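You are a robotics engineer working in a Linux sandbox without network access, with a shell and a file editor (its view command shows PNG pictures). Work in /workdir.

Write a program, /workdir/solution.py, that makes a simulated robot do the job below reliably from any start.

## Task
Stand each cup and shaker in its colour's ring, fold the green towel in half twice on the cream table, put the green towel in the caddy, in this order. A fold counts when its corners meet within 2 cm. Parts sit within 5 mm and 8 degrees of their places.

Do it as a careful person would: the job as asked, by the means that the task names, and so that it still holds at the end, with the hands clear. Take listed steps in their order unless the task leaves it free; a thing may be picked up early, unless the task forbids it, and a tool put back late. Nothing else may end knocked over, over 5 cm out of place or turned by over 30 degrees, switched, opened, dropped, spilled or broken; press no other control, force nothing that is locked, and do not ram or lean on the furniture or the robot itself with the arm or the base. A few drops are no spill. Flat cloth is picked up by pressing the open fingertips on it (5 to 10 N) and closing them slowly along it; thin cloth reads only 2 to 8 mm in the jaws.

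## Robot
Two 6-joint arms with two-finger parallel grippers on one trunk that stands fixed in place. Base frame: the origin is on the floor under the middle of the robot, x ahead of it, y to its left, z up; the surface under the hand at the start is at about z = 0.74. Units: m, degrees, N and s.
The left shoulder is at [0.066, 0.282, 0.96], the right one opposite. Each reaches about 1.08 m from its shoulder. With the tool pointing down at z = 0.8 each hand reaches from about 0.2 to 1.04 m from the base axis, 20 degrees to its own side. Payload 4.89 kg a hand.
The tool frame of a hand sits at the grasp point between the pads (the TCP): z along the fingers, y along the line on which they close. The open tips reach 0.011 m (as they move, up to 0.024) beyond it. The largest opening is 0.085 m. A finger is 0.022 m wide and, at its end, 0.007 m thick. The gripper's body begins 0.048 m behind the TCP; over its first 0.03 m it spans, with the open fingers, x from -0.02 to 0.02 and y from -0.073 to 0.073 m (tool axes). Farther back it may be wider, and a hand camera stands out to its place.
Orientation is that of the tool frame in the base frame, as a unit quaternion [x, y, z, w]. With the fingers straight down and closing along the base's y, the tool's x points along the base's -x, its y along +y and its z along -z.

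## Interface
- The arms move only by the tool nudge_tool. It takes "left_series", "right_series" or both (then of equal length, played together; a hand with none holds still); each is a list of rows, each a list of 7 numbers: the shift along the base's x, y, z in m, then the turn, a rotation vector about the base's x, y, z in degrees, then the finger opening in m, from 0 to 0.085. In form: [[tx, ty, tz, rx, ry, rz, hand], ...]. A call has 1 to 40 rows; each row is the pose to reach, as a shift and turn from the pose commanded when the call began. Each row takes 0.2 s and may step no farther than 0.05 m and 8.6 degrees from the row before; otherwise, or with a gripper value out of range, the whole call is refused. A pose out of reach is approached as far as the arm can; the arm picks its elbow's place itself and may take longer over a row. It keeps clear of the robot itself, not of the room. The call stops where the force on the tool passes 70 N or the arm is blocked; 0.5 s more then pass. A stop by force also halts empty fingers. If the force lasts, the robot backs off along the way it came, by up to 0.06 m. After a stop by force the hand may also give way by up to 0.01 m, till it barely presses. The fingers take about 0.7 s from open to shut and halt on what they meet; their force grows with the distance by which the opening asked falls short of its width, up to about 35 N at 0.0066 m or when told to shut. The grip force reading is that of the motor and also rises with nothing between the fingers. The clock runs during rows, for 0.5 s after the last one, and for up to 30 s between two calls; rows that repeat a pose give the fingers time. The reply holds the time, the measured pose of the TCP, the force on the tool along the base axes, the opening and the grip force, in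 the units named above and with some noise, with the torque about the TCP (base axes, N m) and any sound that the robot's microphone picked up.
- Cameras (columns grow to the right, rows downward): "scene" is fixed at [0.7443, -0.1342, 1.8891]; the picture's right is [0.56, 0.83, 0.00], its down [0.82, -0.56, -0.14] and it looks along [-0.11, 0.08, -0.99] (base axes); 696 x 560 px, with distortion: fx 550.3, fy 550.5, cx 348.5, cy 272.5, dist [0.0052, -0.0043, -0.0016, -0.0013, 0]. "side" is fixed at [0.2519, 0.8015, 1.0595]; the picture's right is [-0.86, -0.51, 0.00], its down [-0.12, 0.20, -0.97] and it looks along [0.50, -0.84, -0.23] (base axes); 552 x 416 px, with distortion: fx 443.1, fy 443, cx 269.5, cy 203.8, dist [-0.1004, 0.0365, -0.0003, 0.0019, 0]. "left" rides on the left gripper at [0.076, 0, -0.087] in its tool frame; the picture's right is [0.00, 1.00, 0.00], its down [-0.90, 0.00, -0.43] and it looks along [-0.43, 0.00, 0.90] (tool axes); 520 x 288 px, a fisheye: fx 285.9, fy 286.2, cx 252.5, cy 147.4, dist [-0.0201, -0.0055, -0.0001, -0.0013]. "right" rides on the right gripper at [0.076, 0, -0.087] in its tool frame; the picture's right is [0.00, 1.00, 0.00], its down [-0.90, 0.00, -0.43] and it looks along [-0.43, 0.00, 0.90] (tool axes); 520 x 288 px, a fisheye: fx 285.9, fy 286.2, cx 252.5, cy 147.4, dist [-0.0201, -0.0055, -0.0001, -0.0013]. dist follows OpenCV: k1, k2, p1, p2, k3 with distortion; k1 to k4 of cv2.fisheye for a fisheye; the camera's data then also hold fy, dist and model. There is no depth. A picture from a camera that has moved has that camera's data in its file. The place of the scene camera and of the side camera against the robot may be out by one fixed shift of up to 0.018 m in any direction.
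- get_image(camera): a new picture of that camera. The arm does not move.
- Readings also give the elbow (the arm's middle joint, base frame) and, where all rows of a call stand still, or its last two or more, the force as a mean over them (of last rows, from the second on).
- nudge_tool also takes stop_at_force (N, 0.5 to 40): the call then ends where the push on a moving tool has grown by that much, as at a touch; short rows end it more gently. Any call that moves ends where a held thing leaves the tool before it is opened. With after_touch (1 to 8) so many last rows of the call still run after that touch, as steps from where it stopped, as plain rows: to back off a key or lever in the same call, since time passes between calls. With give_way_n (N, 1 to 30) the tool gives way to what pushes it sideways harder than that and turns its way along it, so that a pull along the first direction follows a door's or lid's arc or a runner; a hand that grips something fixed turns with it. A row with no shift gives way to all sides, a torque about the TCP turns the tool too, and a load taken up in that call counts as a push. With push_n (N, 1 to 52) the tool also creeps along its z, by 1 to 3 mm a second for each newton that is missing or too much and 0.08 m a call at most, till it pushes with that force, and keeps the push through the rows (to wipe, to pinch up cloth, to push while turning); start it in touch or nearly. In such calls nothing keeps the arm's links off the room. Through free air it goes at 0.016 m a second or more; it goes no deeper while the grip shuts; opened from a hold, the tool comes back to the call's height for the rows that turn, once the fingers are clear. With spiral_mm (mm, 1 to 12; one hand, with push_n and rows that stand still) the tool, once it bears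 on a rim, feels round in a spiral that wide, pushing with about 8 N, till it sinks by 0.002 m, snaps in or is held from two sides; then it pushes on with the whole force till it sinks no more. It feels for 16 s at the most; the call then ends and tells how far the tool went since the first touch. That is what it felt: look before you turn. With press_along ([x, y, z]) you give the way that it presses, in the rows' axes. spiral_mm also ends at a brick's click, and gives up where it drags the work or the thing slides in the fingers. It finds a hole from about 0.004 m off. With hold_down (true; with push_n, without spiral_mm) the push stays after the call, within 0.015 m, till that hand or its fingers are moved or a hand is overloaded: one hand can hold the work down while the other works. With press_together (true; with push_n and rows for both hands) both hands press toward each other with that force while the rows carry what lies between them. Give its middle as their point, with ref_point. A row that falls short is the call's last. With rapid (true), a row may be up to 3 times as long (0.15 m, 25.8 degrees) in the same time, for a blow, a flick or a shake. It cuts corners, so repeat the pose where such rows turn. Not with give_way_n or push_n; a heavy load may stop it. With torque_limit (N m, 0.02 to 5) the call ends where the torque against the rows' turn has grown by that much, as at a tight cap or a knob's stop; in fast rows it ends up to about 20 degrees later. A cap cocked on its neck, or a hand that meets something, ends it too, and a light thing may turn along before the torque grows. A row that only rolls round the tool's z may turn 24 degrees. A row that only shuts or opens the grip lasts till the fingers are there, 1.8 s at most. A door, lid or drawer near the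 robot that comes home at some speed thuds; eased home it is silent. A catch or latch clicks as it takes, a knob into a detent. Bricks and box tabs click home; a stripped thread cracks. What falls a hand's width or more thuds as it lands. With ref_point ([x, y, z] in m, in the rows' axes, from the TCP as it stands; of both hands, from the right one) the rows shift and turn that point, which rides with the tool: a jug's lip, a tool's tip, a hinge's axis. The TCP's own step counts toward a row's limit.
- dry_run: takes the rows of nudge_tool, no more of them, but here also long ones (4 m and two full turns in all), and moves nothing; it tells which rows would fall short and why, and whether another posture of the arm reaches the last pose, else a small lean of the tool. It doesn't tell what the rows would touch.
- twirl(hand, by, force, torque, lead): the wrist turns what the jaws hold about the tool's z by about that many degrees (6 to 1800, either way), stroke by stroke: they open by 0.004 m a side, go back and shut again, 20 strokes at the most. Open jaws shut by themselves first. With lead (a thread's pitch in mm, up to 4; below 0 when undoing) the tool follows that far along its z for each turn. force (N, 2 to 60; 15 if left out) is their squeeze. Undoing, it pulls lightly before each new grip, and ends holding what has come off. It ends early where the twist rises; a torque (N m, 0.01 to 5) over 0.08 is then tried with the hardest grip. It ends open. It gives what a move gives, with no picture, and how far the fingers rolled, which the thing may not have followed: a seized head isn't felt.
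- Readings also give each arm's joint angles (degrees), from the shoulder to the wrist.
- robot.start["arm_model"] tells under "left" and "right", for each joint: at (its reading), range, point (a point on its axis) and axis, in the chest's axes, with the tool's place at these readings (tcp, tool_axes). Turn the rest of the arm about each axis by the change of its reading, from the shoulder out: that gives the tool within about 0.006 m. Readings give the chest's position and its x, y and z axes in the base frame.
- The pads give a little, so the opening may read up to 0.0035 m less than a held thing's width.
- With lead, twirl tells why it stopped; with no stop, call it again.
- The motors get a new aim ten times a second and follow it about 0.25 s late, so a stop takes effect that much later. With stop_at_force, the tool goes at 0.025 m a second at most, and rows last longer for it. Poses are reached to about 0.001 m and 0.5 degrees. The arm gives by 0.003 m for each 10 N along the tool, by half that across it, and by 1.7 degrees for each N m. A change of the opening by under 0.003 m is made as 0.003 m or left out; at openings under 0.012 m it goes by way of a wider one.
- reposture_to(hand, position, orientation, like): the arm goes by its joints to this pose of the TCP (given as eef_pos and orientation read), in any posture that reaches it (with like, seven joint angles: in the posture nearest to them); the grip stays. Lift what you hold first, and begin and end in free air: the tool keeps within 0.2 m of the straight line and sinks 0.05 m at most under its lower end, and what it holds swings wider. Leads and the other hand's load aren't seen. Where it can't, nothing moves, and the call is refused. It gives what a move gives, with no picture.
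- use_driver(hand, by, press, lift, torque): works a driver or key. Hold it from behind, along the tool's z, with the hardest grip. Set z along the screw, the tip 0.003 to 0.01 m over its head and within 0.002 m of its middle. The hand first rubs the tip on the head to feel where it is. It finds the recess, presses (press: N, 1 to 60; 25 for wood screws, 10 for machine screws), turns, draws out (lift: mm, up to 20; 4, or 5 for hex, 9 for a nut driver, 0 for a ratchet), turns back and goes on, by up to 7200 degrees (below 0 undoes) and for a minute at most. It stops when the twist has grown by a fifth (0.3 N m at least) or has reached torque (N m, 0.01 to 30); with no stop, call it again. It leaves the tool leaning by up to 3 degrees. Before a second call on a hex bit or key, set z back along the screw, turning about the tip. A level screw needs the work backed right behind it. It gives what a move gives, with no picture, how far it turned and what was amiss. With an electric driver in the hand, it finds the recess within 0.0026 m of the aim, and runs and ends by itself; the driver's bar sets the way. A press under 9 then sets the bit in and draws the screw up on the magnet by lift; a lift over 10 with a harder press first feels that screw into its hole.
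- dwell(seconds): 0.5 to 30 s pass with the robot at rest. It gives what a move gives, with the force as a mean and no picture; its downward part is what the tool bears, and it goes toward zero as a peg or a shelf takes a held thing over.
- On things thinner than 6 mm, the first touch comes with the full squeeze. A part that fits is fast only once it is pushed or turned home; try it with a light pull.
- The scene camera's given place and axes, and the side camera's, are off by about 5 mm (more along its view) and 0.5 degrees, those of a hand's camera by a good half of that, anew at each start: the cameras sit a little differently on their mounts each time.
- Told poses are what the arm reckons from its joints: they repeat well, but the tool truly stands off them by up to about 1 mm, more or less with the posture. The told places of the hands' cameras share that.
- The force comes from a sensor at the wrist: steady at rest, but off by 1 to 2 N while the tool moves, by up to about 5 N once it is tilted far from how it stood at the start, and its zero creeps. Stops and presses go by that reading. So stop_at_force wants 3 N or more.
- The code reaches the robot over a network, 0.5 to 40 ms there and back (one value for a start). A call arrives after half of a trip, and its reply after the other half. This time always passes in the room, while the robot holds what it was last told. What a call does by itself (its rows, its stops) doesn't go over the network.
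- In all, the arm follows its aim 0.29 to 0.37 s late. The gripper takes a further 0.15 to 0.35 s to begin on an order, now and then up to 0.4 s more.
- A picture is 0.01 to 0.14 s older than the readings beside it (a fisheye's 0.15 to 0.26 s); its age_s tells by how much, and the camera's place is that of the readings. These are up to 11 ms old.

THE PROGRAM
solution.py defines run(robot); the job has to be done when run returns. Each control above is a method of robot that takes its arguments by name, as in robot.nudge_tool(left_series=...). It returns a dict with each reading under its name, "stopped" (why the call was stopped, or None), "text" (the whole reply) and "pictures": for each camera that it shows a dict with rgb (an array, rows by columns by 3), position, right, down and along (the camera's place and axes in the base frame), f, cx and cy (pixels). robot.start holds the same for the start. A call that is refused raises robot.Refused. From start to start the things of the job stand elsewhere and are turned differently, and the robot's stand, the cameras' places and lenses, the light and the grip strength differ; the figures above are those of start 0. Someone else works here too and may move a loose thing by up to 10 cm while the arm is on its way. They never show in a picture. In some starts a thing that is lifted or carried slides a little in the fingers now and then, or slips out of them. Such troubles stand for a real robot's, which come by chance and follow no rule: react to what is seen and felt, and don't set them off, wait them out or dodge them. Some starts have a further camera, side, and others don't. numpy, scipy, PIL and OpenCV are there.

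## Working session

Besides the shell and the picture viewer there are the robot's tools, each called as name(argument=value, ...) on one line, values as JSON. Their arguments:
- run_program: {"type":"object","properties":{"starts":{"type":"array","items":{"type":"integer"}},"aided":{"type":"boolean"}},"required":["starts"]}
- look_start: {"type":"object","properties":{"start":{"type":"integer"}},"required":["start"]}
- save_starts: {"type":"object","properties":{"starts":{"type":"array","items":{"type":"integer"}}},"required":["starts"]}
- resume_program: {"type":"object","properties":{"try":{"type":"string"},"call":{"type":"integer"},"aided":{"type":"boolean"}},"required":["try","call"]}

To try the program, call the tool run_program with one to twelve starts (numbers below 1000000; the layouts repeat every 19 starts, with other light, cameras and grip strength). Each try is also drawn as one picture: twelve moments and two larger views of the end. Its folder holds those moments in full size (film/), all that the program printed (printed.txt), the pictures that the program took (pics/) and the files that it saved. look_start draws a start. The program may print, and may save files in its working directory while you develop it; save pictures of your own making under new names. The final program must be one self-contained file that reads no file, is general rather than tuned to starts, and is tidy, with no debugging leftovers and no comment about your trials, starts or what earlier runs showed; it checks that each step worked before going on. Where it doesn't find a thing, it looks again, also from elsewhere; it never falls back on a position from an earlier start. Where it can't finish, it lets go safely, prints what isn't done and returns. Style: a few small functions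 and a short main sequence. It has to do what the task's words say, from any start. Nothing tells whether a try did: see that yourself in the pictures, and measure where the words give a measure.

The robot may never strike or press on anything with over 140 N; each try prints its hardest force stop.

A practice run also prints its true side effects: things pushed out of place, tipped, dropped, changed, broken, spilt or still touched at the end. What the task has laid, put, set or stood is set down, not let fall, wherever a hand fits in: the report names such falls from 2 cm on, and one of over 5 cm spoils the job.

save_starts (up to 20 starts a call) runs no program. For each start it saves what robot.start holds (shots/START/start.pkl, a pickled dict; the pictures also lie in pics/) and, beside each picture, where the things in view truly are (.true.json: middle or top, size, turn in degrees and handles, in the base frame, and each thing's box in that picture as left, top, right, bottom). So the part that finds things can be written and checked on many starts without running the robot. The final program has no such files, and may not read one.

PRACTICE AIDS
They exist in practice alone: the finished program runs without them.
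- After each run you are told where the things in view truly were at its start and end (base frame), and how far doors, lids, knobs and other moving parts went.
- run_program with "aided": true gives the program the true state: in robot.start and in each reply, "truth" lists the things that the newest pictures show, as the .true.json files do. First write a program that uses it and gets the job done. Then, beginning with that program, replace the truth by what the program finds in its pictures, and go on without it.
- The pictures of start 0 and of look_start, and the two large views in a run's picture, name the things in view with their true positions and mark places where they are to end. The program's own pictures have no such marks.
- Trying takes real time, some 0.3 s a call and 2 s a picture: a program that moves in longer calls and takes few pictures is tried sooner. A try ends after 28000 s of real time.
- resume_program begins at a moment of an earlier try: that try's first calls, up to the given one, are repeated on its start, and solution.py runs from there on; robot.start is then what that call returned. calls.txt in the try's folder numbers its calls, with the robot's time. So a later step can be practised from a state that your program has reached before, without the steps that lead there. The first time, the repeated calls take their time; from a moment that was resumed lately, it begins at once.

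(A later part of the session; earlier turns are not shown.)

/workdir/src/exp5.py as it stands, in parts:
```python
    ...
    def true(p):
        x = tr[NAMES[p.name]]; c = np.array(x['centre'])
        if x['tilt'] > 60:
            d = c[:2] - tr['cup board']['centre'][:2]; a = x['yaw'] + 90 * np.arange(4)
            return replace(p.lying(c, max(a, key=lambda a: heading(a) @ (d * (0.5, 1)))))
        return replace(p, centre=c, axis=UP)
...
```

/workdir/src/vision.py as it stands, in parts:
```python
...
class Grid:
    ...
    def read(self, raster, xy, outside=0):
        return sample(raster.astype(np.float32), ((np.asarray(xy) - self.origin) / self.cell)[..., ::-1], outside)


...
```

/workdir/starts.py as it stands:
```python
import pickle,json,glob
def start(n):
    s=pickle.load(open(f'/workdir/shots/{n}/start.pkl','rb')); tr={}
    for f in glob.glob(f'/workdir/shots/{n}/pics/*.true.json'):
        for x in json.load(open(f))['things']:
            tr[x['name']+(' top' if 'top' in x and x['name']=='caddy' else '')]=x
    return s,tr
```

```bash
cd /workdir; cat src/cloth.py src/towel.py
```

```text
# ---------------------------------------------------------------- seeing the towel

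LONG, SHORT = 0.472, 0.328
DIAGONAL = np.hypot(LONG, SHORT)


def filled(green):
    return cv2.morphologyEx(green.astype(np.uint8), cv2.MORPH_CLOSE, disc(6))


class Outline:
    """The towel's shape on the table, as all the views together leave it."""

    def __init__(self, views, table):
        self.grid = grid = Grid(table, TABLE_HALF + 0.02, 0.002)
        clear, like = (np.array([grid.view(v.picture, image(v), TABLE_Z + 0.002) for v in views])
                       for image in (lambda v: v.clear, lambda v: v.likeness("towel")))
        hidden = clear < 0.99
        nearest = np.argmin([norm(grid.xy - v.picture["position"][:2]) for v in views] + 9 * hidden, axis=0)
        self.green = np.take_along_axis(like * ~hidden, nearest[None], axis=0)[0]
        patches = filled(self.green > 0.5)
        for green, unknown in zip(like, hidden):
            patches &= cv2.dilate(filled((green > 0.3) | unknown), disc(2))
        contours = cv2.findContours(patches, cv2.RETR_EXTERNAL, cv2.CHAIN_APPROX_NONE)[0]
        if not contours or max(map(cv2.contourArea, contours)) * grid.cell ** 2 < 0.002:
            raise Mishap("the towel is not in view")
        contour = max(contours, key=cv2.contourArea)
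        self.mask = cv2.drawContours(np.zeros_like(patches), [contour], -1, 1, -1)
        self.rim = grid.xy[contour[:, 0, 1], contour[:, 0, 0]]
        self.points = grid.xy[self.mask > 0]
        self.area = len(self.points) * grid.cell ** 2
        self.centre = self.points.mean(axis=0)

    def inward(self, tip):
        return unit(self.points[norm(self.points - tip) < 0.045].mean(axis=0) - tip)

    def grip_at(self, tip):
        """Where, and with which yaw, to pinch that tip of the outline."""
        return tip + 0.024 * self.inward(tip), bearing(self.inward(tip))

    def squareness(self, tip):
        """Up to 1, how much that tip looks like a corner of the towel that lies flat and free."""
        around = Grid((0, 0), 0.04, 0.002).xy.reshape(-1, 2)
        around = around[norm(around) < 0.04]
        inside = unit(around) @ self.inward(tip) > np.sqrt(0.5)
        spots = tip + around - 0.003 * self.inward(tip)
        return np.where(inside, self.grid.read(self.green, spots), -self.grid.read(self.mask, spots)).sum() / inside.sum()

    def tips(self):
        """The points that stick out, those most like a free corner first."""
        tips = np.unique(self.rim[np.argmax(heading(np.arange(0, 360, 10)) @ self.rim.T, axis=1)], axis=0)
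        return sorted(tips, key=lambda tip: -self.squareness(tip) - 2 * norm(tip - self.centre))

    def long_edge(self):
        """The long edge that lies most freely on top, which the stripes meet squarely: its score and both its ends."""
        gx, gy = np.gradient(cv2.GaussianBlur(self.green, (0, 0), 1.0)) * cv2.erode(self.mask, disc(3))
        field = np.dstack([gx * gx - gy * gy, 2 * gx * gy, gx * gx + gy * gy])
        tips = np.array(self.tips())
        a, b = (tips[i] for i in np.nonzero(abs(norm(tips[:, None] - tips) - LONG + 0.03) < 0.06))
        if not len(a):
            return 0.0, None, None
        lines = a[:, None] + np.linspace(0.05, 0.95, 216)[:, None] * (b - a)[:, None]

        def crossing(offsets):
            band = lines[:, :, None] + offsets[:, None] * across(unit(b - a))[:, None, None]
            sums = self.grid.read(field, band).reshape(len(a), 9, -1, 3).mean(axis=2)
            return dot(sums[..., :2], heading(2 * bearing(b - a))[:, None]) / (sums[..., 2] + 0.002)

        scores = (crossing(np.linspace(0.004, 0.03, 8)) - np.maximum(crossing(np.linspace(-0.03, -0.012, 6)), 0)).mean(axis=1)
        scores += 0.15 * np.array([self.squareness(p) + self.squareness(q) for p, q in zip(a, b)]) - abs(norm(b - a) - LONG)
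        best = np.argmax(scores)
        return scores[best], a[best], b[best]

    def corners(self):
        """Where its four straight sides meet, counterclockwise and starting with a longer side."""
        box = cv2.boxPoints(cv2.minAreaRect(self.rim.astype(np.float32))).astype(float)
        box = np.roll(box, int(norm(box[1] - box[0]) < norm(box[2] - box[1])), axis=0)
        normals, levels = [], []
        for a, b in zip(box, np.roll(box, -1, axis=0)):
            along, inside = (self.rim - a) @ unit(b - a), (self.rim - a) @ across(unit(b - a))
            side = self.rim[(inside < 0.05) & (abs(along - norm(b - a) / 2) < 0.38 * norm(b - a))]
            line = cv2.fitLine(1000 * (side if len(side) > 9 else np.array([a, b])), cv2.DIST_L1, 0, 0.01, 0.01).ravel()
            normals.append(across(line[:2]))
            levels.append(normals[-1] @ line[2:] / 1000)
        return np.array([np.linalg.lstsq([normals[i - 1], normals[i]], [levels[i - 1], levels[i]])[0] for i in range(4)], float)

    def flaws(self, long, short):
        """How much is missing at each corner, and by how much each side differs from that of such a rectangle."""
        corners = self.corners()
        return cKDTree(self.points).query(corners)[0], norm(np.roll(corners, -1, axis=0) - corners) - (long, short, long, short)

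    def stripe_near(self, xy, inward):
        """The middle of the stripe that runs inward from near that point."""
        offsets = np.arange(-0.02, 0.0201, 0.001)
        band = xy + offsets[:, None, None] * across(inward) + np.linspace(-0.008, 0.016, 13)[:, None] * inward
        pale = ndimage.gaussian_filter1d(1 - self.grid.read(self.green, band).mean(axis=1), 3)
        return xy + offsets[np.argmax(pale)] * across(inward)

    def halving_points(self, inset, striped):
        """The two points, that far inside its long sides, between which it folds in half."""
        corners = self.corners()
        ends = (corners[[0, 2]] + corners[[1, 3]]) / 2
        inward = unit(ends[1] - ends[0])
        ends += np.outer((inset, -inset), inward)
        if not striped:
            return ends
        offsets = self.rim - ends.mean(axis=0)
        middle_rim = (offsets @ across(inward))[abs(offsets @ inward) < 0.07]
        middle = ends.mean(axis=0) + across(inward) * np.mean([np.median(middle_rim[side * middle_rim > 0]) for side in (1, -1)])
        beside = middle - self.stripe_near(middle, inward)
        return np.array([self.stripe_near(ends[0], inward), self.stripe_near(ends[1], -inward)]) + beside


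# ---------------------------------------------------------------- holding the towel

PRESS = 7.0


@dataclass(frozen=True)
class Pinch:
    """Where the fingers meet on the cloth; they close across the yaw."""
    xy: np.ndarray
    yaw: float
    opening: float = 0.05

    def pose(self, height):
        return pose(self.xy, TABLE_Z + tip_reach(self.opening) + height, self.yaw, self.opening)

    def suited(self, hand, turn=0.0):
        """The same pinch with the wrist turned so that it has room for that turn to come."""
        return replace(self, yaw=self.yaw + 180 * np.round((facing(hand, self.xy) - turn / 2 - self.yaw) / 180))

    def possible(self, room, hand):
        floor = 0.012 if room.in_caddy(self.xy) else 0.006
        return risk(hand, self.pose(floor)[None], room.table, room.clouds())[0] < 3


def holding(room):
    return [h for h in HANDS if room.at[h][6] == 0 and room.width(h) > 0.0005]


def press(room, pinches):
    """Lowers the open fingertips until each hand presses on the cloth with about PRESS."""
    room.move({h: [p.pose(0.045)] for h, p in pinches.items()}, hold=2)
    free = {h: room.force(h)[2] for h in pinches}
    room.move({h: [p.pose(0.001)] for h, p in pinches.items()}, step=0.005, stop_at_force=5)
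    for _ in range(12):
        excess = {h: room.force(h)[2] - free[h] - PRESS for h in pinches}
        if max(map(abs, excess.values())) < 1.8:
            return
        room.move({h: [raised(room.at[h], 0.0003 * e)] for h, e in excess.items()})


def pinch(room, pinches):
    """Presses the open fingertips on the towel and closes them slowly along it, for each of {hand: Pinch}."""
    if not all(p.possible(room, h) for h, p in pinches.items()):
        raise Mishap("the towel lies where it cannot be pinched")
    room.park(*(h for h in HANDS if h not in pinches and h not in holding(room) and len(holding(room)) == 0))
    if room.move({h: [opened(over(room.at[h]), p.opening), p.pose(0.14)] for h, p in pinches.items()}):
        raise Mishap("the arms were stopped on their way")
    for _ in range(3):
        press(room, pinches)
        widths = {h: np.linspace(p.opening, 0, 6) for h, p in pinches.items()}
        rises = {h: tip_reach((w[1:] + w[:-1]) / 2) - tip_reach(w[0]) for h, w in widths.items()}
        room.move({h: [opened(raised(room.at[h], z), w) for z, w in zip(rises[h], widths[h][1:])] for h in pinches})
        room.move({h: [raised(room.at[h], 0.015)] for h in pinches}, step=0.02)
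        pinches = {h: replace(p, opening=min(p.opening + 0.015, FULL_OPEN)) for h, p in pinches.items() if h not in holding(room)}
        if not pinches:
            return
    raise Mishap("the towel was not caught")


def carry(room, *stages, **options):
    """Moves through the stages, each {hand: pose}, and checks that the towel stays in the fingers."""
    held = holding(room)
    for stage in stages:
        for _ in range(2):
            stop = room.move({h: [eased(h, q, room.table)] for h, q in stage.items()}, **options)
            if holding(room) != held:
                raise Mishap("the towel slipped")
            if "left the tool" not in (stop or ""):
                break


def release(room, hands, z=0.775):
    """Sets down what these hands hold of the towel and draws them back along the fingers."""
    room.move({h: [raised(room.at[h], min(z - room.at[h][2], 0))] for h in hands}, step=0.02, stop_at_force=8)
    room.grip(hands, 0.02)
    room.move({h: [shifted(room.at[h], rotation(room.at[h]).apply([0, 0, -0.05])), raised(room.at[h], 0.12)] for h in hands})


def between(room):
    return room.at["left"][:2] - room.at["right"][:2]


def abreast(way):
    """The bearing from the right hand to the left when they stand in a line across that way."""
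    return (way + 90) % 180


def share_out(grips, way):
    """Gives two pinches to the hands, with the wrists ready to turn them abreast of that way."""
    right, left = sorted(grips, key=lambda grip: grip.xy @ heading(abreast(way)))
    turn = wrap(abreast(way) - bearing(left.xy - right.xy))
    return {"left": left.suited("left", turn), "right": right.suited("right", turn)}


def pair(room, centre, z, way=180.0, span=None, lean=0.0):
    """Both hands about that centre, abreast of that way, turned with their line and leaning that way."""
    turn = wrap(abreast(way) - bearing(between(room)))
    half = heading(abreast(way)) * (span or norm(between(room))) / 2
    return {h: pose(centre + SIDE[h] * half, z, room.at[h][5] + turn, 0, lean * heading(way)) for h in HANDS}


def stretch(room, most, z, slack):
    """Draws the hands apart until the towel is taut, and eases it by slack; tells how far apart they came."""
    centre = work_spot(room) - (0.09, 0)
    carry(room, pair(room, centre, z, span=norm(between(room)) - 0.015))
    carry(room, pair(room, centre, z, span=most), step=0.003, stop_at_force=4)
    span = norm(between(room))
    carry(room, pair(room, centre, z, span=span - slack))
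    return span


def shake(room, way, stroke):
    held = {h: room.at[h] for h in holding(room)}
    room.move({h: [shifted(q, by * heading(way)) for by in (stroke, 0) * 3] for h, q in held.items()},
              step=0.13, hold=3, rapid=True)
    if holding(room) != list(held):
        raise Mishap("the towel slipped")


def lay(room, depth, centre, way, lean=0.0, stroke=0.0):
    """Hangs the towel between the hands, shakes it, trails it that way onto the table about that centre and lets go."""
    def stage(back, z, lean=0.0):
        return pair(room, centre + (depth / 2 - back) * heading(way), z, way, lean=lean)

    top = TABLE_Z + depth + 0.07
    carry(room, {h: raised(room.at[h], max(top - 0.06 - room.at[h][2], 0)) for h in HANDS}, stage(depth + 0.06, top))
    if stroke:
        shake(room, way, stroke)
    carry(room, stage(depth - 0.02, top - 0.08), stage(0.07, 0.82, lean), stage(0, 0.775, lean), step=0.035)
    release(room, HANDS)


# ---------------------------------------------------------------- spreading the towel

def work_spot(room):
    return np.array([max(room.table[0] - 0.15, 0.48), room.table[1] + 0.045])


def free_place(room, depth, width, ways, wish=None):
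    """Where, and which of these ways, to lay a rectangle of cloth so that it is clear of the other things."""
    wish = work_spot(room) if wish is None else wish
    centres = Grid(wish, 0.12, 0.01).xy.reshape(-1, 2)
    points = Grid((0, 0), 0.5, 0.1).xy.reshape(-1, 2) * (depth, width)
    clearance = room.clearance()
    merit = [np.minimum(room.grid.read(clearance, centres[:, None] + turned(points, way), -0.1).min(axis=1), 0.035)
             - 0.1 * norm(centres - wish) - 0.0005 * abs(way - ways[0]) for way in ways]
    way, centre = np.unravel_index(np.argmax(merit), np.shape(merit))
    return centres[centre], ways[way]


def look_at_towel(room, xy, hands=HANDS):
    xy = np.clip(xy, (0.33, room.table[1] - 0.2), room.table + (0.2, 0.35))
    room.move({h: [over(room.at[h]), eased(h, pose(xy + (0, SIDE[h] * 0.17), 1.06, -90 * SIDE[h]), room.table)] for h in hands})
    views = room.look(*hands)
    room.note_flat_things(views)
    return Outline(views, room.table)


def find_towel(room):
    return look_at_towel(room, Outline(room.overview(), room.table).centre)


def pinch_a_tip(room, outline):
    """Pinches the likeliest corner that a hand can get at, or else any part of the towel."""
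    inner = outline.points[np.argsort(norm(outline.points - outline.centre))[::200]]
    for xy, yaw in [outline.grip_at(tip) for tip in outline.tips()] + [(xy, 0.0) for xy in inner]:
        for hand in sorted(HANDS, key=lambda h: norm(shoulder(h)[:2] - xy)):
            grip = Pinch(xy, yaw, 0.062).suited(hand)
            if grip.possible(room, hand):
                return pinch(room, {hand: grip})
    raise Failed("the towel is out of reach")


def take_tail(room, hand):
    """Hangs the towel from this hand, trails it over the table and pinches its far tip with the other."""
    side, other = SIDE[hand], OTHER[hand]
    x, y = max(room.table[0] - 0.22, 0.39), room.table[1] + 0.045 + 0.03 * side

    def stage(along, z):
        return {hand: pose((x, y + side * along), z, -90 * side, 0)}

    room.go(other, over(room.at[other]), eased(other, pose((x, y - side * 0.4), 1.0, 90 * side), room.table))
    q = room.at[hand]
    carry(room, {hand: pose(q, 1.12, q[5], 0)}, stage(0.0, 1.25), stage(-0.16, 1.35))
    carry(room, stage(-0.08, 1.27), stage(0.2, 0.98), stage(0.36, 0.86), step=0.04)
    outline = look_at_towel(room, (x, y), [other])
    xy, yaw = outline.grip_at(outline.rim[np.argmax(norm(outline.rim - room.at[hand][:2]))])
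    pinch(room, {other: Pinch(xy, yaw, 0.062).suited(other)})


def lay_by_diagonal(room):
    """From one hand's hold on the towel, gets two opposite corners and lays it down doubled between them."""
    hand = holding(room)[0]
    for last in (False, False, False, True):
        take_tail(room, hand)
        if stretch(room, DIAGONAL, 0.87, 0.015) > DIAGONAL - 0.075 or last:
            break
        release(room, [hand], 0.8)
        hand = OTHER[hand]
    centre = free_place(room, 0.27, 0.42, [180])[0]
    lay(room, 0.27, centre, 180, stroke=0.12)
    return centre


def corner_pinches(a, b):
    """Pinches for both ends of a long edge that has the cloth on its left."""
    along = unit(b - a)
    inwards = [unit(across(along) + along), unit(across(along) - along)]
    return share_out([Pinch(corner + CORNER_INSET * d, bearing(d)) for corner, d in zip((a, b), inwards)], 180)


CORNER_INSET = 0.015


def lay_by_edge(room, pinches):
    """Lifts the towel by the corners of a long edge and lays it out flat."""
    pinch(room, pinches)
    carry(room, {h: raised(room.at[h], 0.2) for h in HANDS})
    stretch(room, LONG - 0.01, 1.05, 0.004)
    centre, way = free_place(room, SHORT, LONG, [180, 190, 170, 200, 160, 210, 150])
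    lay(room, SHORT - 0.015, centre, way, stroke=0.12)
    return centre


def spread(room, outline, by_edge):
    """One step toward a flat towel; returns where it lies then."""
    score, a, b = outline.long_edge()
    if by_edge and score > 0.6:
        pinches = corner_pinches(a, b)
        if all(p.possible(room, h) for h, p in pinches.items()):
            return lay_by_edge(room, pinches)
    pinch_a_tip(room, outline)
    return lay_by_diagonal(room)


# ---------------------------------------------------------------- folding the towel and putting it away

SIZES = ((LONG, SHORT), (SHORT, LONG / 2), (LONG / 2, SHORT / 2))
FOLD = [dict(way=135, opening=0.05, inset=0.018, stroke=0.0), dict(way=180, opening=0.06, inset=0.02, stroke=0.0)]
STOW = dict(opening=0.06, inset=0.02, hang=False, z=0.81)


def fold(room, outline, folds):
    """Lifts the towel by both ends of its halving line, so that it hangs doubled, and lays it down again."""
    how = FOLD[folds]
    a, b = outline.halving_points(how["inset"], striped=folds == 0)
    pinch(room, share_out([Pinch(a, bearing(b - a), how["opening"]), Pinch(b, bearing(a - b), how["opening"])], how["way"]))
    depth, width = SIZES[folds][0] / 2, SIZES[folds][1]
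    wish = work_spot(room) - (0.05, 0) - folds * np.array([0.05, 0.04])
    centre = free_place(room, depth, width, [how["way"]], wish)[0]
    lay(room, depth - 0.01, centre, how["way"], 45, how["stroke"])
    return centre


def stow(room, outline):
    """Draws the folded towel by one corner over the caddy's wall into the compartment."""
    corners, half = outline.corners(), np.array(SIZES[2][::-1]) * (0.5, -0.5)
    way = room.caddy.yaw + bearing(half)
    lead = 2 * int((corners[2] - corners[0]) @ heading(way) > 0)
    inward = unit(unit(corners[lead + 1] - corners[lead]) + unit(corners[lead - 1] - corners[lead]))
    turn = wrap(way - bearing(corners[lead] - corners[lead - 2]))
    grip = Pinch(corners[lead] + STOW["inset"] * inward, bearing(inward), STOW["opening"]).suited("right", turn)
    pinch(room, {"right": grip})
    end = room.caddy.world(COMPARTMENT + half) + (0.006 - STOW["inset"]) * heading(way)

    def stage(back, z):
        return {"right": pose(end - back * heading(way), z, grip.yaw + turn, 0)}

    if STOW["hang"]:
        carry(room, {"right": raised(room.at["right"], 0.28)}, stage(0.32, 1.08))
        carry(room, stage(0.25, 1.02), stage(0.06, 0.83), stage(0, 0.785), step=0.03)
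    else:
        carry(room, stage(0.37, STOW["z"]), stage(0.12, STOW["z"]), stage(0, 0.785), step=0.02)
    release(room, ["right"], 0.785)


def is_shaped(outline, folds, tolerance):
    """Whether the outline is the rectangle that the towel makes when folded that often."""
    gaps, errors = outline.flaws(*SIZES[folds])
    return gaps.max() < tolerance and -2 * tolerance < errors.min() and errors.max() < 1.5 * tolerance \
        and abs(outline.area / np.prod(SIZES[folds]) - 1.02) < 5 * tolerance + 0.03 * folds
```

```bash
cd /workdir; cat src/exp8.py src/exp9.py; cat shots.py tw.py tu.py; ls; ls runs | tr '\n' ' '; nproc
```

```text
trace('pinch', 'find_towel', 'pinch_a_tip', 'take_tail', 'stretch', 'lay_by_edge', 'lay_by_diagonal', 'fold', 'stow', 'is_shaped',
      'locate_caddy', 'locate_pieces', 'move_piece', 'take', 'look_closely', 'bring', 'insert', 'set_down', 'look_in_hand', 'put_aside', 'check_rings')
NAMES = {'red cup': 'red picnic cup', 'yellow cup': 'yellow picnic cup', 'blue cup': 'blue picnic cup', 'orange cup': 'orange picnic cup',
         'white shaker': 'salt shaker', 'black shaker': 'pepper shaker', 'green shaker': 'herb shaker', 'purple shaker': 'spice shaker'}
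def tc(room): return np.array(room.robot.truth['green towel']['own_corners'])[:, :2]
_find = find_piece
def find_piece(p, *a):
    r = _find(p, *a); log('FIND', _short(r)); return r
V = START % 12
FOLD[0].update(way=(135, 315)[V % 2], opening=(0.04, 0.06)[V // 2 % 2], stroke=(0, 0.07)[V // 4 % 2])
FOLD[1].update(way=(180, 0)[V % 2], opening=(0.05, 0.065, 0.08)[V % 3], inset=(0.02, 0.035)[V // 6], stroke=(0, 0.05)[V // 4 % 2])
STOW.update(hang=V % 6 in (4, 5), z=(0.81, 0.84)[V // 6], inset=(0.02, 0.03)[V // 2 % 2])
def towel(room):
    folds, spot, edges, k, t0 = 0, None, 0, 0, room.reply['t']
    while room.reply['t'] < t0 + 400:
        try:
            TAG[0] = 'T'
            if holding(room): spot = lay_by_diagonal(room)
            o = find_towel(room) if spot is None else look_at_towel(room, spot); c = tc(room)
            log('STATE', folds, 'area %.2f' % (o.area / np.prod(SIZES[folds])), *[np.round(x * 1e3) for x in o.flaws(*SIZES[folds])],
                'true', np.round(1e3 * (norm(c - np.roll(c, -1, 0)) - (LONG, SHORT, LONG, SHORT), np.array([c[0] - c[1], c[3] - c[2]]).ravel(), (c - c.mean(0)).ravel())[folds]))
            if not is_shaped(o, folds, (0.013 + 0.002 * k, 0.03, 0.04)[folds]):
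                k += o.area > 0.9 * LONG * SHORT; edges = (edges + 1) * (o.area > 0.45 * LONG * SHORT); folds = 0
                spot = spread(room, o, edges % 4 != 3 or o.area > 0.8 * LONG * SHORT)
            elif folds < 2: spot = fold(room, o, folds); folds += 1
            else:
                stow(room, o); tag('T end'); look_around(room, room.caddy.world(COMPARTMENT), 0.28, [0]); c = tc(room); log('STOW', np.round(1e3 * (c - c.mean(0)).ravel())); return
        except Mishap as e:
            log('MISHAP', e); spot = None; folds = 0
            if len(holding(room)) == 2: room.grip(['right'], 0.03)
            for h in HANDS:
                if h not in holding(room): room.go(h, opened(over(room.at[h]), 0.06))
def run(robot):
    room = Room(Spy(robot)); log(FOLD, STOW)
    for step in (stand_pieces, towel):
        try: TAG[0] = 'P'; step(room); log('DONE', step.__name__, room.reply['t'])
        except Exception as e:
            log('FAILED', traceback.format_exc()); print('failed', repr(e)[:80])
            room.move({h: [opened(over(room.at[h]), 0.085)] for h in HANDS})
    room.park(*HANDS)
trace('pinch', 'find_towel', 'pinch_a_tip', 'take_tail', 'stretch', 'lay_by_diagonal', 'fold', 'stow')
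def tc3(room): return np.array(room.robot.truth['green towel']['own_corners'])
def tc(room): return tc3(room)[:, :2]
RNG = np.random.default_rng(START + 100)
def pick(*a): return a[RNG.integers(len(a))]
def work_spot(room): return np.array([max(room.table[0] - 0.15, 0.55), room.caddy.centre[1] + 0.44])
def edge_lay(room, a, b):
    global PRESS
    inset, opening, press_n = style = pick((0.015, 0.05, 7), (0.011, 0.036, 7), (0.015, 0.05, 3.5), (0.007, 0.036, 7))
    span, finish, stroke = pick(0, 0.425, 0.445), pick('plain', 'dbf', 'high', 'out'), pick(0, 0.12)
    along = unit(b - a); way = 0.0 if across(along)[0] < 0 else 180.0
    lean = pick(0, 50) if way == 0 else 0
    inwards = [unit(across(along) + along), unit(across(along) - along)]
    PRESS = press_n
    try: pinch(room, share_out([Pinch(c + inset * d, bearing(d), opening) for c, d in zip((a, b), inwards)], way))
    finally: PRESS = 7.0
    widths = [room.width(h) for h in HANDS]
    carry(room, {h: raised(room.at[h], 0.2) for h in HANDS})
    if span: carry(room, pair(room, work_spot(room), 1.05, span=span))
    else: span = -stretch(room, LONG - 0.01, 1.05, 0.004)
    centre, depth = work_spot(room), SHORT - 0.015
    def stage(back, z, lean=0.0, more=0.0): return pair(room, centre + (depth / 2 - back) * heading(way), z, way, norm(between(room)) + more, lean)
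    top = TABLE_Z + depth + 0.07
    carry(room, stage(depth + 0.03, top))
    if stroke: shake(room, way, stroke)
    room.robot.dwell(seconds=1.0); tag('T hang'); room.pictures('scene'); c = tc3(room); tag('T')
    hang = np.sort(c[:, 2] - room.at['left'][2] + 0.024)[::-1]
    carry(room, stage(depth - 0.05, top - 0.08), stage(0.07, 0.83, lean), step=0.035)
    if finish == 'dbf': carry(room, stage(0, 0.81, lean), stage(0.025, 0.772, lean), stage(-0.01, 0.772, lean), step=0.02)
    else: carry(room, stage(0, 0.8 if finish == 'high' else 0.775, lean), step=0.035)
    tag('T held'); room.pictures(*HANDS); tag('T')
    if finish == 'out':
        room.grip(HANDS, 0.014); room.move({h: [eased(h, opened(q, 0.014), room.table)] for h, q in stage(-0.035, 0.772, lean, 0.04).items()}, step=0.02)
    release(room, HANDS, 0.8 if finish == 'high' else 0.775)
    return centre, dict(style=style, span=round(span, 3), finish=finish, stroke=stroke, way=way, lean=lean, widths=np.round(np.array(widths) * 1e3).tolist(), hang=np.round(hang * 1e3).tolist())
def errs(c): return np.round(1e3 * (norm(c - np.roll(c, -1, 0)) - (LONG, SHORT, LONG, SHORT))).tolist()
FOLD[0].update(way=315, opening=(0.03, 0.04)[START % 2]); FOLD[1].update(way=0, opening=(0.035, 0.05)[START // 2 % 2], inset=0.03); STOW.update(opening=0.05)
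def run(robot):
    room = Room(Spy(robot)); room.caddy = find_caddy(room.overview(), Grid(room.table, TABLE_HALF, 0.004), np.arange(-180, 180, 6))
    room.caddy = Caddy(np.array(room.robot.truth['cream table']['top'][:2]) + (0.065, -0.39), 0.0)
    spot, last, bad, stuck = None, None, 0, 0
    while room.reply['t'] < 620:
        try:
            TAG[0] = 'T'
            if holding(room): spot = lay_by_diagonal(room)
            o = find_towel(room) if spot is None else look_at_towel(room, spot); c = tc(room); area = o.area / LONG / SHORT
            if last: log('SAMPLE', dict(last, after=errs(c), area=round(area, 2), z=np.round(tc3(room)[:, 2] * 1e3 - 741).tolist(), n=room.robot.n))
            if room.reply['t'] > 430 and np.abs(errs(c)).max() < 25:
                for k in (0, 1):
                    o = look_at_towel(room, fold(room, o, k)); c = tc(room); log('FOLD', k, FOLD[k], np.round(1e3 * (np.array([c[0] - c[1], c[3] - c[2]]), c - c.mean(0))[k].ravel()))
                stow(room, o); tag('T end'); look_around(room, room.caddy.world(COMPARTMENT), 0.28, [0]); c = tc(room); log('STOW', np.round(1e3 * (c - c.mean(0)).ravel())); return
            score, a, b = o.long_edge(); bad = (bad + 1) * (area < 0.75)
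            if last and area > 0.75:
                k = o.corners(); a, b = max((k[:2], k[2:]), key=lambda e: (e[0] + e[1]) @ heading(last['way'] + 180)); score = 1
                a, b = (o.points[np.argmin(norm(o.points - p))] for p in (a, b))
            last = None
            if score > 0.6 and area > 0.45 and bad < 4 and not stuck:
                spot, last = edge_lay(room, a, b); last.update(before=round(area, 2), off=[round(norm(c - p).min() * 1e3) for p in (a, b)])
            else: bad = stuck = 0; pinch_a_tip(room, o); spot = lay_by_diagonal(room)
        except Mishap as e:
            log('MISHAP', e); spot = last = None; stuck = 'cannot' in str(e)
            if len(holding(room)) == 2: room.grip(['right'], 0.03)
            for h in HANDS:
                if h not in holding(room): room.go(h, opened(over(room.at[h]), 0.06))
import pickle,sys,cv2,glob,numpy as np
from mont import montage
def load(run):
    out=[]
    try:
        with open(run+'/shots.pkl','rb') as f:
            while True:
                d=pickle.load(f); d['pic']['rgb']=cv2.imdecode(d['pic']['rgb'],1)[:,:,::-1].copy(); out.append(d)
    except (EOFError,FileNotFoundError): pass
    return out
def bgr(d,extra=''):
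    im=d['pic']['rgb'][:,:,::-1].copy()
    cv2.putText(im,f"{extra}#{d['n']} {d['tag']}",(4,22),0,0.7,(0,255,255),2); return im
if __name__=='__main__':
    cols,w=int(sys.argv[1]),int(sys.argv[2]); cond=sys.argv[3]
    ims=[]
    for r in sys.argv[4:]:
        for run in sorted(glob.glob('runs/'+r)):
            for d in load(run):
                if eval(cond,dict(n=d['n'],cam=d['cam'],tag=d['tag'])): ims.append(bgr(d,run.split('start')[1]))
    montage('v/o.png',ims,cols,w); print(len(ims))
import os; os.environ.setdefault('SRC','core vision pieces move room cloth')
from tu import *
from starts import start
def looks(run):
    """yield (n, tag, views, truth, table) for each look of the hand cameras"""
    import re
    D=load(run); n=int(run.split('start')[1]); 
    if os.path.exists(run+'/room.pkl'): T,W,M=pickle.load(open(run+'/room.pkl','rb'))
    else:
        s,t=start(n); P=s['pictures']; T=find_table(P['scene']); W=table_colours(P,T)
        M={h:find_mount([P[h]],[pose_of(np.array(s[h+'_eef_pos']),Rot.from_quat(s[h+'_orientation']),0.085)]) for h in HANDS}
        pickle.dump((T,W,M),open(run+'/room.pkl','wb'))
    groups=[]
    for d in D:
        if groups and groups[-1][-1]['n']==d['n']-1: groups[-1].append(d)
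        else: groups.append([d])
    for g in groups:
        def views(g=g): return [View(mounted(d['pic'],q_of(d,d['cam']),M[d['cam']]) if d['cam'] in HANDS else d['pic'],W[d['cam']],[q_of(d,h) for h in HANDS]) for d in g]
        yield g[-1]['n'],g[0]['tag'],[d['cam'] for d in g],views,truth(g),T
def ortho(V,c,half=(0.25,0.3),cell=0.001):
    G=Grid(c,half,cell); best=np.full(G.xy.shape[:2],9.); im=np.zeros(G.xy.shape[:2]+(3,),np.uint8)
    for v in V:
        d=norm(G.xy-v.picture['position'][:2])+5*(G.view(v.picture,v.clear,0.742)<0.99)
        im[d<best]=G.view(v.picture,v.picture['rgb'],0.742)[d<best][:,::-1]; best=np.minimum(d,best)
    return G,im
def px(G,xy): return tuple(np.round((np.asarray(xy)[:2]-G.origin)/G.cell)[::-1].astype(int).tolist())
def show(im,text):
    im=im[::-1,::-1].copy(); cv2.putText(im,text,(4,20),0,0.65,(255,0,0),2); return im
if __name__=='__main__':
    ims=[]
    for r in sys.argv[4:]:
      for run in sorted(glob.glob('runs/'+r)):
        for n,tag,cams,views,tr,T in looks(run):
            if eval(sys.argv[3],dict(n=n,tag=tag,cams=cams,s=int(run.split('start')[1]))):
                t=tr.get('green towel'); V=views()
                try: c=Outline(V,T).centre
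                except Mishap: continue
                G,im=ortho(V,c,float(os.environ.get('HALF',0.27)))
                for k,p in enumerate(t['own_corners'] if t else []): cv2.circle(im,px(G,p),4,[(0,0,255),(0,255,255),(255,0,0),(255,0,255)][k],2)
                ims.append(show(im,f"{run.split('start')[1]}#{n} {tag.split('/')[-2] if '/' in tag else tag}"))
    montage('v/o.png',ims,int(sys.argv[1]),int(sys.argv[2])); print(len(ims))
import numpy as np,cv2,pickle,glob,time,sys
from lib import load_src
from shots import load
from mont import montage
import os
globals().update({k:v for k,v in load_src(*os.environ.get('SRC','core vision pieces').split()).items() if k!='__name__'})
np.set_printoptions(precision=1,suppress=True,linewidth=220)
NAMES = {'red cup': 'red picnic cup', 'yellow cup': 'yellow picnic cup', 'blue cup': 'blue picnic cup', 'orange cup': 'orange picnic cup',
         'white shaker': 'salt shaker', 'black shaker': 'pepper shaker', 'green shaker': 'herb shaker', 'purple shaker': 'spice shaker'}
def q_of(d,h): r=d['read']; return pose_of(np.array(r[h+'_eef_pos']),Rot.from_quat(r[h+'_orientation']),min(r[h+'_width'],0.085))
def truth(D): return {x['name']+(' top' if 'top' in x and x['name']=='caddy' else ''):x for d in D for x in d['truth'] or []}
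def draw(v,pieces,k=1.5):
    im=cv2.resize(v.picture['rgb'][:,:,::-1],None,fx=k,fy=k)
    for p in pieces:
        if p is None: continue
        c,s=p.outlines(v)
        for x in c[s]: cv2.circle(im,tuple(np.round((x+.5)*k-.5).astype(int).tolist()),0,(255,0,255),-1)
    return im
build.sh
calib011.pkl
claim
head.py
hook0.py
hook9.py
hookp.py
hookt.py
lib.py
mont.py
pics
runs
shots
shots.py
solution.py
src
start0
starts.py
sumlog.py
t_cad.py
t_col.py
t_dbg.py
t_dims.py
t_dims2.py
t_edge.py
t_fake.py
t_find.py
t_fing.py
t_flat.py
t_hue.py
t_m.py
t_o.py
t_plan.py
t_ring.py
t_s9.py
t_start.py
t_stripe.py
t_table.py
t_tail.py
t_v9.py
truth.txt
tu.py
tw.py
v
002_start1 003_start0 003_start10 003_start13 003_start3 003_start5 003_start7 004_start1 004_start4 004_start8 005_start1 005_start4 005_start8 006_start0 006_start1 006_start2 006_start3 006_start4 006_start5 006_start6 006_start7 007_start1 008_start1 009_start1 011_start19 011_start21 011_start22 011_start25 011_start30 011_start32 011_start34 011_start35 012_start1 012_start11 012_start12 012_start13 012_start2 012_start6 012_start7 012_start8 013_start1 013_start12 013_start15 013_start2 013_start6 013_start7 013_start8 013_start9 014_start0 014_start1 014_start10 014_start11 014_start2 014_start3 014_start4 014_start5 014_start6 014_start7 014_start8 014_start9 015_start12 015_start13 015_start14 015_start15 015_start16 015_start17 015_start18 015_start19 015_start20 015_start21 015_start27 015_start30 2
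```

```bash
cd /workdir; cat src/exp3.py src/exp5.py src/exp6.py src/exp7.py | head -250; python3 - <<'E'
import json,glob
print(open(sorted(glob.glob('shots/0/pics/*scene*.true.json')+glob.glob('shots/0/*scene*.true.json')+glob.glob('pics/*'))[0]).read()[:200] if 0 else glob.glob('shots/0/*'),glob.glob('shots/0/pics/*'))
E
```

```text
import os
START = int(os.getcwd().split('start')[-1].split('_')[0]) if 'start' in os.getcwd() else 0
V = {0: (0.04, 0.001, 1), 1: (0.04, 0.001, 4), 2: (0.06, 0.001, 1), 3: (0.06, 0.001, 4), 4: (0.05, 0.001, 2), 5: (0.04, 0.003, 1), 6: (0.05, 0.002, 2), 7: (0.03, 0.001, 2)}[START % 8]

def corners(rig, cam='scene'):
    rig.picture(cam)
    return np.array(rig.robot.truth['green towel']['own_corners'])

def park(h): return pose((0.36, SIDE[h] * 0.36), 1.05, 0, 0.04)

def pinch(rig, spots, layers=1):
    w, press, n = V
    todo = dict(spots)
    for k in range(3):
        def at(h, dz, w): return pose(spots[h][0], TABLE_Z + 0.0013 * layers + tip_reach(w) + dz, spots[h][1], w)
        rig.move({h: [at(h, 0.07, w)] * (k == 0) + [at(h, 0.008, w)] for h in todo})
        rig.move({h: [at(h, -press, w)] for h in todo}, step=0.005)
        rig.move({h: [at(h, -press, v) for v in np.linspace(w, 0, n + 1)[1:]] for h in todo})
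        rig.move({h: [at(h, 0.015, 0)] for h in todo}, step=0.02)
        log('WIDTH', TAG[0], V, 'try', k, [rig.width(h) for h in todo])
        todo = [h for h in todo if rig.width(h) < 0.0005]
        if not todo: return
        w += 0.012; press += 0.001
    raise Failed('pinch')

def pair(c, beta, half, z, yaws=None):
    yaws = yaws or (beta - 180, beta)
    return {h: pose(np.array(c) + SIDE[h] * half * heading(beta), z, yaws[i], 0) for i, h in enumerate(HANDS)}
def path(*ps): return {h: [p[h] for p in ps] for h in HANDS}

def overview(rig, c):
    rig.move({h: [shifted(rig.at[h], dz=0.08), pose((c[0], c[1] + SIDE[h] * 0.16), 1.05, -90 * SIDE[h], lean=(0, -SIDE[h] * 0))] for h in HANDS}, hold=1)
    rig.picture('left'); rig.picture('side'); return corners(rig, 'right')

def drape(rig, a, b, length, centre, beta, layers):
    if (a - b)[1] < 0: a, b = b, a
    u = unit(a - b); b0 = bearing(u); half = norm(a - b) / 2 - 0.02; m = (a + b) / 2
    pinch(rig, {'left': (m + half * u, b0 - 180), 'right': (m - half * u, b0)}, layers)
    corners(rig, 'right')
    d = heading(beta + 90); top = TABLE_Z + 0.024 + length / 2 + 0.01
    rig.move(path(pair(m, b0, half, top), pair(centre - d * length * 0.3, beta, half, top)), step=0.035, hold=1)
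    corners(rig, 'side')
    rig.move(path(pair(centre + d * (length * 0.25 - 0.03), beta, half, 0.80), pair(centre + d * length * 0.25, beta, half, 0.773)), step=0.03)
    corners(rig, 'side')
    rig.grip(HANDS, 0.025)

def run(robot):
    try: run2(robot)
    except Failed as e: log('FAILED', e)

def run2(robot):
    rig = Rig(Spy(robot)); tr = rig.robot.truth
    T = np.array(tr['cream table']['top'])[:2]
    tag('T heap')
    c = overview(rig, np.array(tr['green towel']['centre'])); m = np.array(tr['green towel']['centre'])
    u = unit((m - c[3])[:2])
    rig.go('right', park('right'))
    pinch(rig, {'left': (c[3, :2] + 0.025 * u, wrap(bearing(u) + 45, 180) - 45)})
    x0 = T[0] - 0.2; yc = T[1] + 0.04
    tag('T hang')
    q = rig.at['left']
    rig.go('left', pose(q, 1.0, q[5], 0), pose((x0, yc - 0.15), 1.37, -90, 0), hold=1)
    corners(rig, 'side')
    rig.go('left', pose((x0, yc - 0.10), 1.30, -90, 0), pose((x0, yc + 0.12), 1.08, -90, 0), pose((x0, yc + 0.27), 0.98, -90, 0), step=0.04)
    tag('T tail')
    rig.go('right', pose((x0, yc - 0.12), 0.98, 90), hold=1)
    c = corners(rig, 'right')
    u = unit((c[3] - c[1])[:2])
    pinch(rig, {'right': (c[1, :2] + 0.02 * u, bearing(u))})
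    tag('T diagonal')
    def both(x, z, half=0.262, yaw=None): return pair((x, yc), 90, half, z, yaw)
    rig.move(path(both(x0, 1.0, 0.23), both(T[0] + 0.05, 1.08)), hold=1)
    corners(rig, 'side')
    rig.move(path(both(T[0] + 0.0, 1.02), both(T[0] - 0.18, 0.84), both(T[0] - 0.28, 0.775)), step=0.04)
    rig.grip(['right'], 0.04)
    rig.go('right', shifted(rig.at['right'], dz=0.1), pose((T[0] - 0.1, yc - 0.08), 1.03, 90), hold=1)
    tag('T ears')
    c = corners(rig, 'right')
    e1, e2 = unit((c[3] - c[0])[:2]), unit((c[1] - c[0])[:2]); u = unit(e1 + e2)
    pinch(rig, {'right': (c[0, :2] + 0.025 * u, bearing(u) % 360 - 45 * 0 if bearing(u) % 360 < 170 else bearing(u) % 360 - 180)})
    tag('T spread')
    turn = bearing(e1) % 360 - 90
    yaws = (-90 - turn, rig.at['right'][5] - turn)
    rig.move({h: [shifted(rig.at[h], dz=0.2)] for h in HANDS})
    rig.move(path(both(T[0] - 0.1, 1.1, 0.135, yaws), both(T[0] + 0.08, 1.27, 0.14, yaws)), hold=1)
    corners(rig, 'side')
    rig.move(path(both(T[0] + 0.08, 1.22, 0.14, yaws), both(T[0] - 0.24, 0.84, 0.14, yaws), both(T[0] - 0.33, 0.772, 0.14, yaws)), step=0.04)
    rig.grip(HANDS, 0.04)
    tag('T flat')
    c = overview(rig, (T[0] - 0.1, yc))[:, :2]
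    if tr['green towel']['lies_open'] < 0.9: return
    tag('T fold1')
    drape(rig, (c[0] + c[1]) / 2, (c[2] + c[3]) / 2, 0.48, np.array([T[0] - 0.12, yc]), 135, 1)
    c = overview(rig, (T[0] - 0.12, yc))[:, :2]
    log('FOLD1', c[0] - c[1], c[3] - c[2])
    tag('T fold2')
    mid = c.mean(0); back = across(unit(c[0] + c[1] - c[2] - c[3])); back *= np.sign(back @ heading(225))
    drape(rig, mid, mid + 0.235 * back, 0.32, np.array([T[0] - 0.12, yc]), 90, 2)
    c = overview(rig, (T[0] - 0.12, yc))[:, :2]
    log('FOLD2', c - c.mean(0))
NAMES = {'red cup': 'red picnic cup', 'yellow cup': 'yellow picnic cup', 'blue cup': 'blue picnic cup', 'orange cup': 'orange picnic cup',
         'white shaker': 'salt shaker', 'black shaker': 'pepper shaker', 'green shaker': 'herb shaker', 'purple shaker': 'spice shaker'}
def run(robot):
    rig = Rig(Spy(robot)); tr = rig.robot.truth
    T = np.array(tr['cream table']['top'])[:2]; C = T + (0.065, -0.39)
    tag('survey')
    for yaws in ((-90, 0), (0, -100), (90, 90), (None, -170)):
        paths = {}
        if yaws[0] is not None: paths['left'] = [view_pose('left', at_height(T + (0.08, 0.36), 0.76), 0.28, yaws[0], T)]
        paths['right'] = [view_pose('right', at_height(C + (0.1, 0), 0.77), 0.25 if yaws[1] == 0 else 0.14, yaws[1], T)]
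        log(*[p[0] for p in paths.values()])
        rig.move(paths); rig.pictures(*paths)
    rig.move({h: [rest_pose(h, T)] for h in HANDS}); rig.pictures('scene')
    def true(p):
        x = tr[NAMES[p.name]]; c = np.array(x['centre'])
        if x['tilt'] > 60:
            d = c[:2] - tr['cup board']['centre'][:2]; a = x['yaw'] + 90 * np.arange(4)
            return replace(p.lying(c, max(a, key=lambda a: heading(a) @ (d * (0.5, 1)))))
        return replace(p, centre=c, axis=UP)
    g = Grid(C + (0.118, 0), (0.062, 0.155), 0.006); plate = cKDTree(at_height(g.xy.reshape(-1, 2), 0.771))
    everything = CUPS + SHAKERS
    cups = [k for k in (3, 2, 1, 0) if tr[NAMES[everything[k].name]]['tilt'] < 3][:1]
    for k in cups + [4, 5]:
        p = true(everything[k]); ring = p.standing(C + ((0.14, 0.0755)[k // 4], 0.105 - 0.07 * (k % 4)), 0.746)
        for hand in HANDS:
            p = true(everything[k])
            clouds = [(plate, 0.004), (cKDTree(np.vstack([true(x).cloud() for x in everything if x is not everything[k]])), 0.012)]
            goal = p.standing(T + (-0.24, 0), 0.74) if hand == 'left' else ring
            c, a, b = plan_move(hand, p, goal, T, clouds); tag(f'{p.name} {hand}'); log('PLAN', c, a, b)
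            if c > IMPOSSIBLE: break
            rig.go(hand, *route(rig.at[hand], hover(a), T)); tag(f'{p.name} hover'); rig.pictures(hand)
            if rig.go(hand, a, stop_at_force=6): rig.go(hand, over(rig.at[hand])); break
            shut = 2 * p.top_radius - 0.007
            rig.grip([hand], shut); log('grip', rig.reply[hand + '_finger_force'])
            rig.go(hand, *route(rig.at[hand], raised(opened(b, shut), 0.036), T)); tag(f'{p.name} held'); rig.pictures(hand)
            log('true held', tr[NAMES[p.name]]['centre'], tr[NAMES[p.name]]['tilt'], 'want', goal.centre + 0.036 * UP)
            if not rig.go(hand, raised(opened(b, shut), 0.004), stop_at_force=4, step=0.003 if hand == 'right' else 0.02):
                rig.go(hand, raised(opened(b, shut), -0.003), stop_at_force=4, step=0.002)
            rig.grip([hand], b[6]); rig.go(hand, hover(b)); tag(f'{p.name} left'); rig.pictures(hand)
            log('true put', tr[NAMES[p.name]]['centre'], tr[NAMES[p.name]]['tilt'], 'want', goal.centre)
            rig.go(hand, *route(rig.at[hand], rest_pose(hand, T), T))
trace('pinch', 'find_towel', 'look_at_towel', 'pinch_a_tip', 'take_tail', 'stretch', 'lay', 'take_ear', 'spread', 'release')
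VAR = [dict(order=1, w=0.06, lean=45, press=0.002), dict(order=2, w=0.06, lean=45, press=0.002), dict(order=1, w=0.08, lean=45, press=0.003),
       dict(order=1, w=0.045, lean=25, press=0.002)][START % 4]
def corners(room, xy=None):
    c = np.array(room.robot.truth['green towel']['centre']) if xy is None else xy
    try: look_at_towel(room, c)
    except Mishap: pass
    return np.array(room.robot.truth['green towel']['own_corners'])[:, :2]
def drape(room, a, b, depth, layers, end):
    u = unit(a - b); u = u * np.sign(u[0] + 0.3 * u[1]); b0 = bearing(u); span = norm(a - b) - 0.04; m = (a + b) / 2
    yaws = (0, 0) if b0 < 45 else (-180, 0)
    p = pair(m, b0, span, 0, yaws)
    pinch(room, {h: (p[h][:2], p[h][5]) for h in HANDS}, layers, VAR['w'], VAR['press']); log('WIDTHS', room.width('left'), room.width('right'))
    lay(room, span, depth, end, yaws, VAR['lean']); room.look('scene')
    release(room, HANDS)
def run(robot):
    room = Room(Spy(robot)); tr = room.robot.truth; T = room.table; log(VAR)
    for k in range(3):
        try:
            TAG[0] = 'T'; spread(room)
            tag('T flat'); c = corners(room, (T[0] - 0.14, middle_lane(room)))
            if tr['green towel']['lies_open'] < 0.85: continue
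            tag('T fold1')
            if VAR['order'] == 1: drape(room, (c[0] + c[1]) / 2, (c[2] + c[3]) / 2, 0.24, 1, T[0] - 0.25)
            else: drape(room, (c[0] + c[3]) / 2, (c[2] + c[1]) / 2, 0.16, 1, T[0] - 0.25)
            c = corners(room, (T[0] - 0.14, middle_lane(room)))
            log('FOLD1', *((c[0] - c[1], c[3] - c[2]) if VAR['order'] == 1 else (c[0] - c[3], c[1] - c[2])))
            tag('T fold2'); mid = c.mean(0)
            back = across(unit(c[0] + c[1] - c[2] - c[3] if VAR['order'] == 1 else c[0] + c[3] - c[1] - c[2])); back *= -np.sign(back[0])
            if VAR['order'] == 1: drape(room, mid, mid + 0.236 * back, 0.16, 2, T[0] - 0.22)
            else:
                room.go('left', rest_pose('left', T)); pinch(room, {'right': (mid + 0.09 * back, bearing(-back))}, 2, VAR['w'], VAR['press']); log('WIDTHS', room.width('right'))
                q = room.at['right']; y = middle_lane(room); e = T[0] - 0.25
                carry(room, {'right': raised(q, 0.2)}, *[{'right': pose((x, y), z, 90, 0, (-l, 0))} for x, z, l in ((e + 0.36, 1.02, 0), (e + 0.24, 0.97, 0), (e + 0.07, 0.82, 45), (e, 0.775, 45))], step=0.035)
                release(room, ['right'])
            c = corners(room, (T[0] - 0.14, middle_lane(room))); log('FOLD2', c - c.mean(0)); print('folded'); return
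        except Mishap as e:
            log('MISHAP', e)
            if len(holding(room)) == 2: release(room, ['right'])
            for h in HANDS:
                if h not in holding(room): room.go(h, opened(over(room.at[h]), 0.06))
trace('pinch', 'find_towel', 'look_at_towel', 'pinch_a_tip', 'take_tail', 'stretch', 'lay', 'lay_by_diagonal', 'release', 'unpinch', 'shake')
def tc(room): return np.array(room.robot.truth['green towel']['own_corners'])[:, :2]
def offrect(c):
    ideal = np.array([(-0.24, -0.16), (0.24, -0.16), (0.24, 0.16), (-0.24, 0.16)]); c = c - c.mean(0)
    u, _, v = np.linalg.svd(ideal.T @ c); return norm(ideal @ u @ v - c)
def relay(room, a, b, style, same):
    along = unit(b - a); into = across(along); gs = []
    for p, d in ((a, along), (b, -along)):
        if style in 'AB':
            g = Pinch(p + d * (0.07 if style == 'A' else 0.04) + 0.013 * into, bearing(into), -np.sign(across(into) @ d), 0.06 if style == 'A' else 0.055)
        else: g = Pinch(p + unit(d + into) * (0.015 if style == 'C' else 0.026), bearing(d + into), 0, 0.05 if style == 'C' else 0.062)
        gs.append(g)
    gs = share_out(gs); pinch(room, gs)
    way = (180 if into[0] > 0 else 0) if same else (0 if into[0] > 0 else 180)
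    if same is None: way = 180
    lay(room, SHORT - 0.015, work_spot(room) + (0.1 * (way == 0), 0), way, shaken=START % 2 == 0)
    unpinch(room, gs) if style in 'AB' else release(room, HANDS)
    return work_spot(room) + (0.1 * (way == 0), 0)
def drape(room, a, b, depth, layers, way):
    u = unit(b - a); gs = [Pinch(p + 0.018 * d, bearing(d), 0, 0.06, layers) for p, d in ((a, u), (b, -u))]
    if layers == 1:
        gs = sorted(gs, key=lambda g: -g.xy[0]); gs = {'right': replace(gs[0], yaw=wrap(gs[0].yaw, 180)), 'left': replace(gs[1], yaw=wrap(gs[1].yaw, 180))}
    else: gs = dict(zip(('right', 'left'), sorted(gs, key=lambda g: g.xy[1])))
    pinch(room, gs); log('WIDTHS', room.width('left'), room.width('right'))
    lay(room, depth, work_spot(room), way, 45); release(room, HANDS); look_at_towel(room, work_spot(room))
def folds(room):
    c = tc(room); tag('T fold1')
    drape(room, (c[0] + c[1]) / 2, (c[2] + c[3]) / 2, 0.24, 1, 225); c = tc(room)
    log('FOLD1', c[0] - c[1], c[3] - c[2])
    tag('T fold2'); mid = c.mean(0); back = across(unit(c[0] + c[1] - c[2] - c[3])); back *= -np.sign(back[0])
    drape(room, mid, mid + 0.236 * back, 0.16, 2, 135); c = tc(room); log('FOLD2', c - c.mean(0))
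    tag('T stow'); o = Outline(room.look(*HANDS), room.table); C = np.array(room.robot.truth['cream table']['top'][:2]) + (0.003, -0.39)
    room.go('left', rest_pose('left', room.table))
    side, way, depth = (135, 180, 0.16) if START % 4 < 2 else (225, 90, 0.24)
    xy = o.centre + heading(side) * (((o.points - o.centre) @ heading(side)).max() - 0.022); turn = way - side
    g = Pinch(xy, side + 90, 0, 0.06, 4).suited('right', turn); pinch(room, {'right': g}); log('WIDTHS', room.width('right'))
    def st(back, z, lean=0): return {'right': pose(C + (depth / 2 - 0.012 - back) * heading(way), z, g.yaw + turn, 0, lean * heading(way))}
    top = 0.776 + depth + 0.03; L = 30
    carry(room, {'right': raised(room.at['right'], top - 0.776)}, st(depth + 0.01, top), st(depth - 0.02, top - 0.05), st(0.06, 0.835, L), st(0, 0.795, L), step=0.03)
    room.grip(['right'], 0.02); room.go('right', shifted(room.at['right'], rotation(room.at['right']).apply([0, 0, -0.05])), over(room.at['right']), pose(C + (0, 0.2), 1.0, room.at['right'][5]), eased('right', pose(C + (-0.1, 0.03), 1.0), room.table))
    room.look('right'); c = tc(room); log('STOW', c - c.mean(0))
def run(robot):
    room = Room(Spy(robot)); tr = room.robot.truth; spot = None; k = 0; diagonals = 0
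    while room.reply['t'] < 330:
        try:
            TAG[0] = 'T'
            if holding(room): lay_by_diagonal(room, holding(room)[0]); spot = work_spot(room)
            o = find_towel(room) if spot is None else look_at_towel(room, spot)
            score, a, b = o.long_edge(); off = offrect(tc(room)); log('STATE area %.2f edge %.2f off' % (o.area / 0.1536, score), np.round(off * 1e3))
            if k >= 2 and off.max() < 0.012: folds(room); return
            if score < 0.6: lay_by_diagonal(room, pinch_a_tip(room, o)); spot = work_spot(room)
            elif o.area < 0.62 * 0.1536: tag('T D'); spot = relay(room, a, b, 'D', None)
            else:
                style, same = 'ABC'[(START + k) % 3], (START // 2 + k // 2) % 2 == 0; k += 1
                tag('T %s%s' % (style, 'same' if same else 'flip')); spot = relay(room, a, b, style, same)
        except Mishap as e:
            log('MISHAP', e); spot = None
            if len(holding(room)) == 2: release(room, ['right'])
            for h in HANDS:
                if h not in holding(room): room.go(h, opened(over(room.at[h]), 0.06))
['shots/0/start.pkl', 'shots/0/pics'] ['shots/0/pics/000_scene.png', 'shots/0/pics/000_left.json', 'shots/0/pics/000_left.png', 'shots/0/pics/000_side.true.json', 'shots/0/pics/000_scene.json', 'shots/0/pics/000_scene.true.json', 'shots/0/pics/000_right.true.json', 'shots/0/pics/000_right.png', 'shots/0/pics/000_left.true.json', 'shots/0/pics/000_side.json', 'shots/0/pics/000_right.json', 'shots/0/pics/000_side.png']
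```

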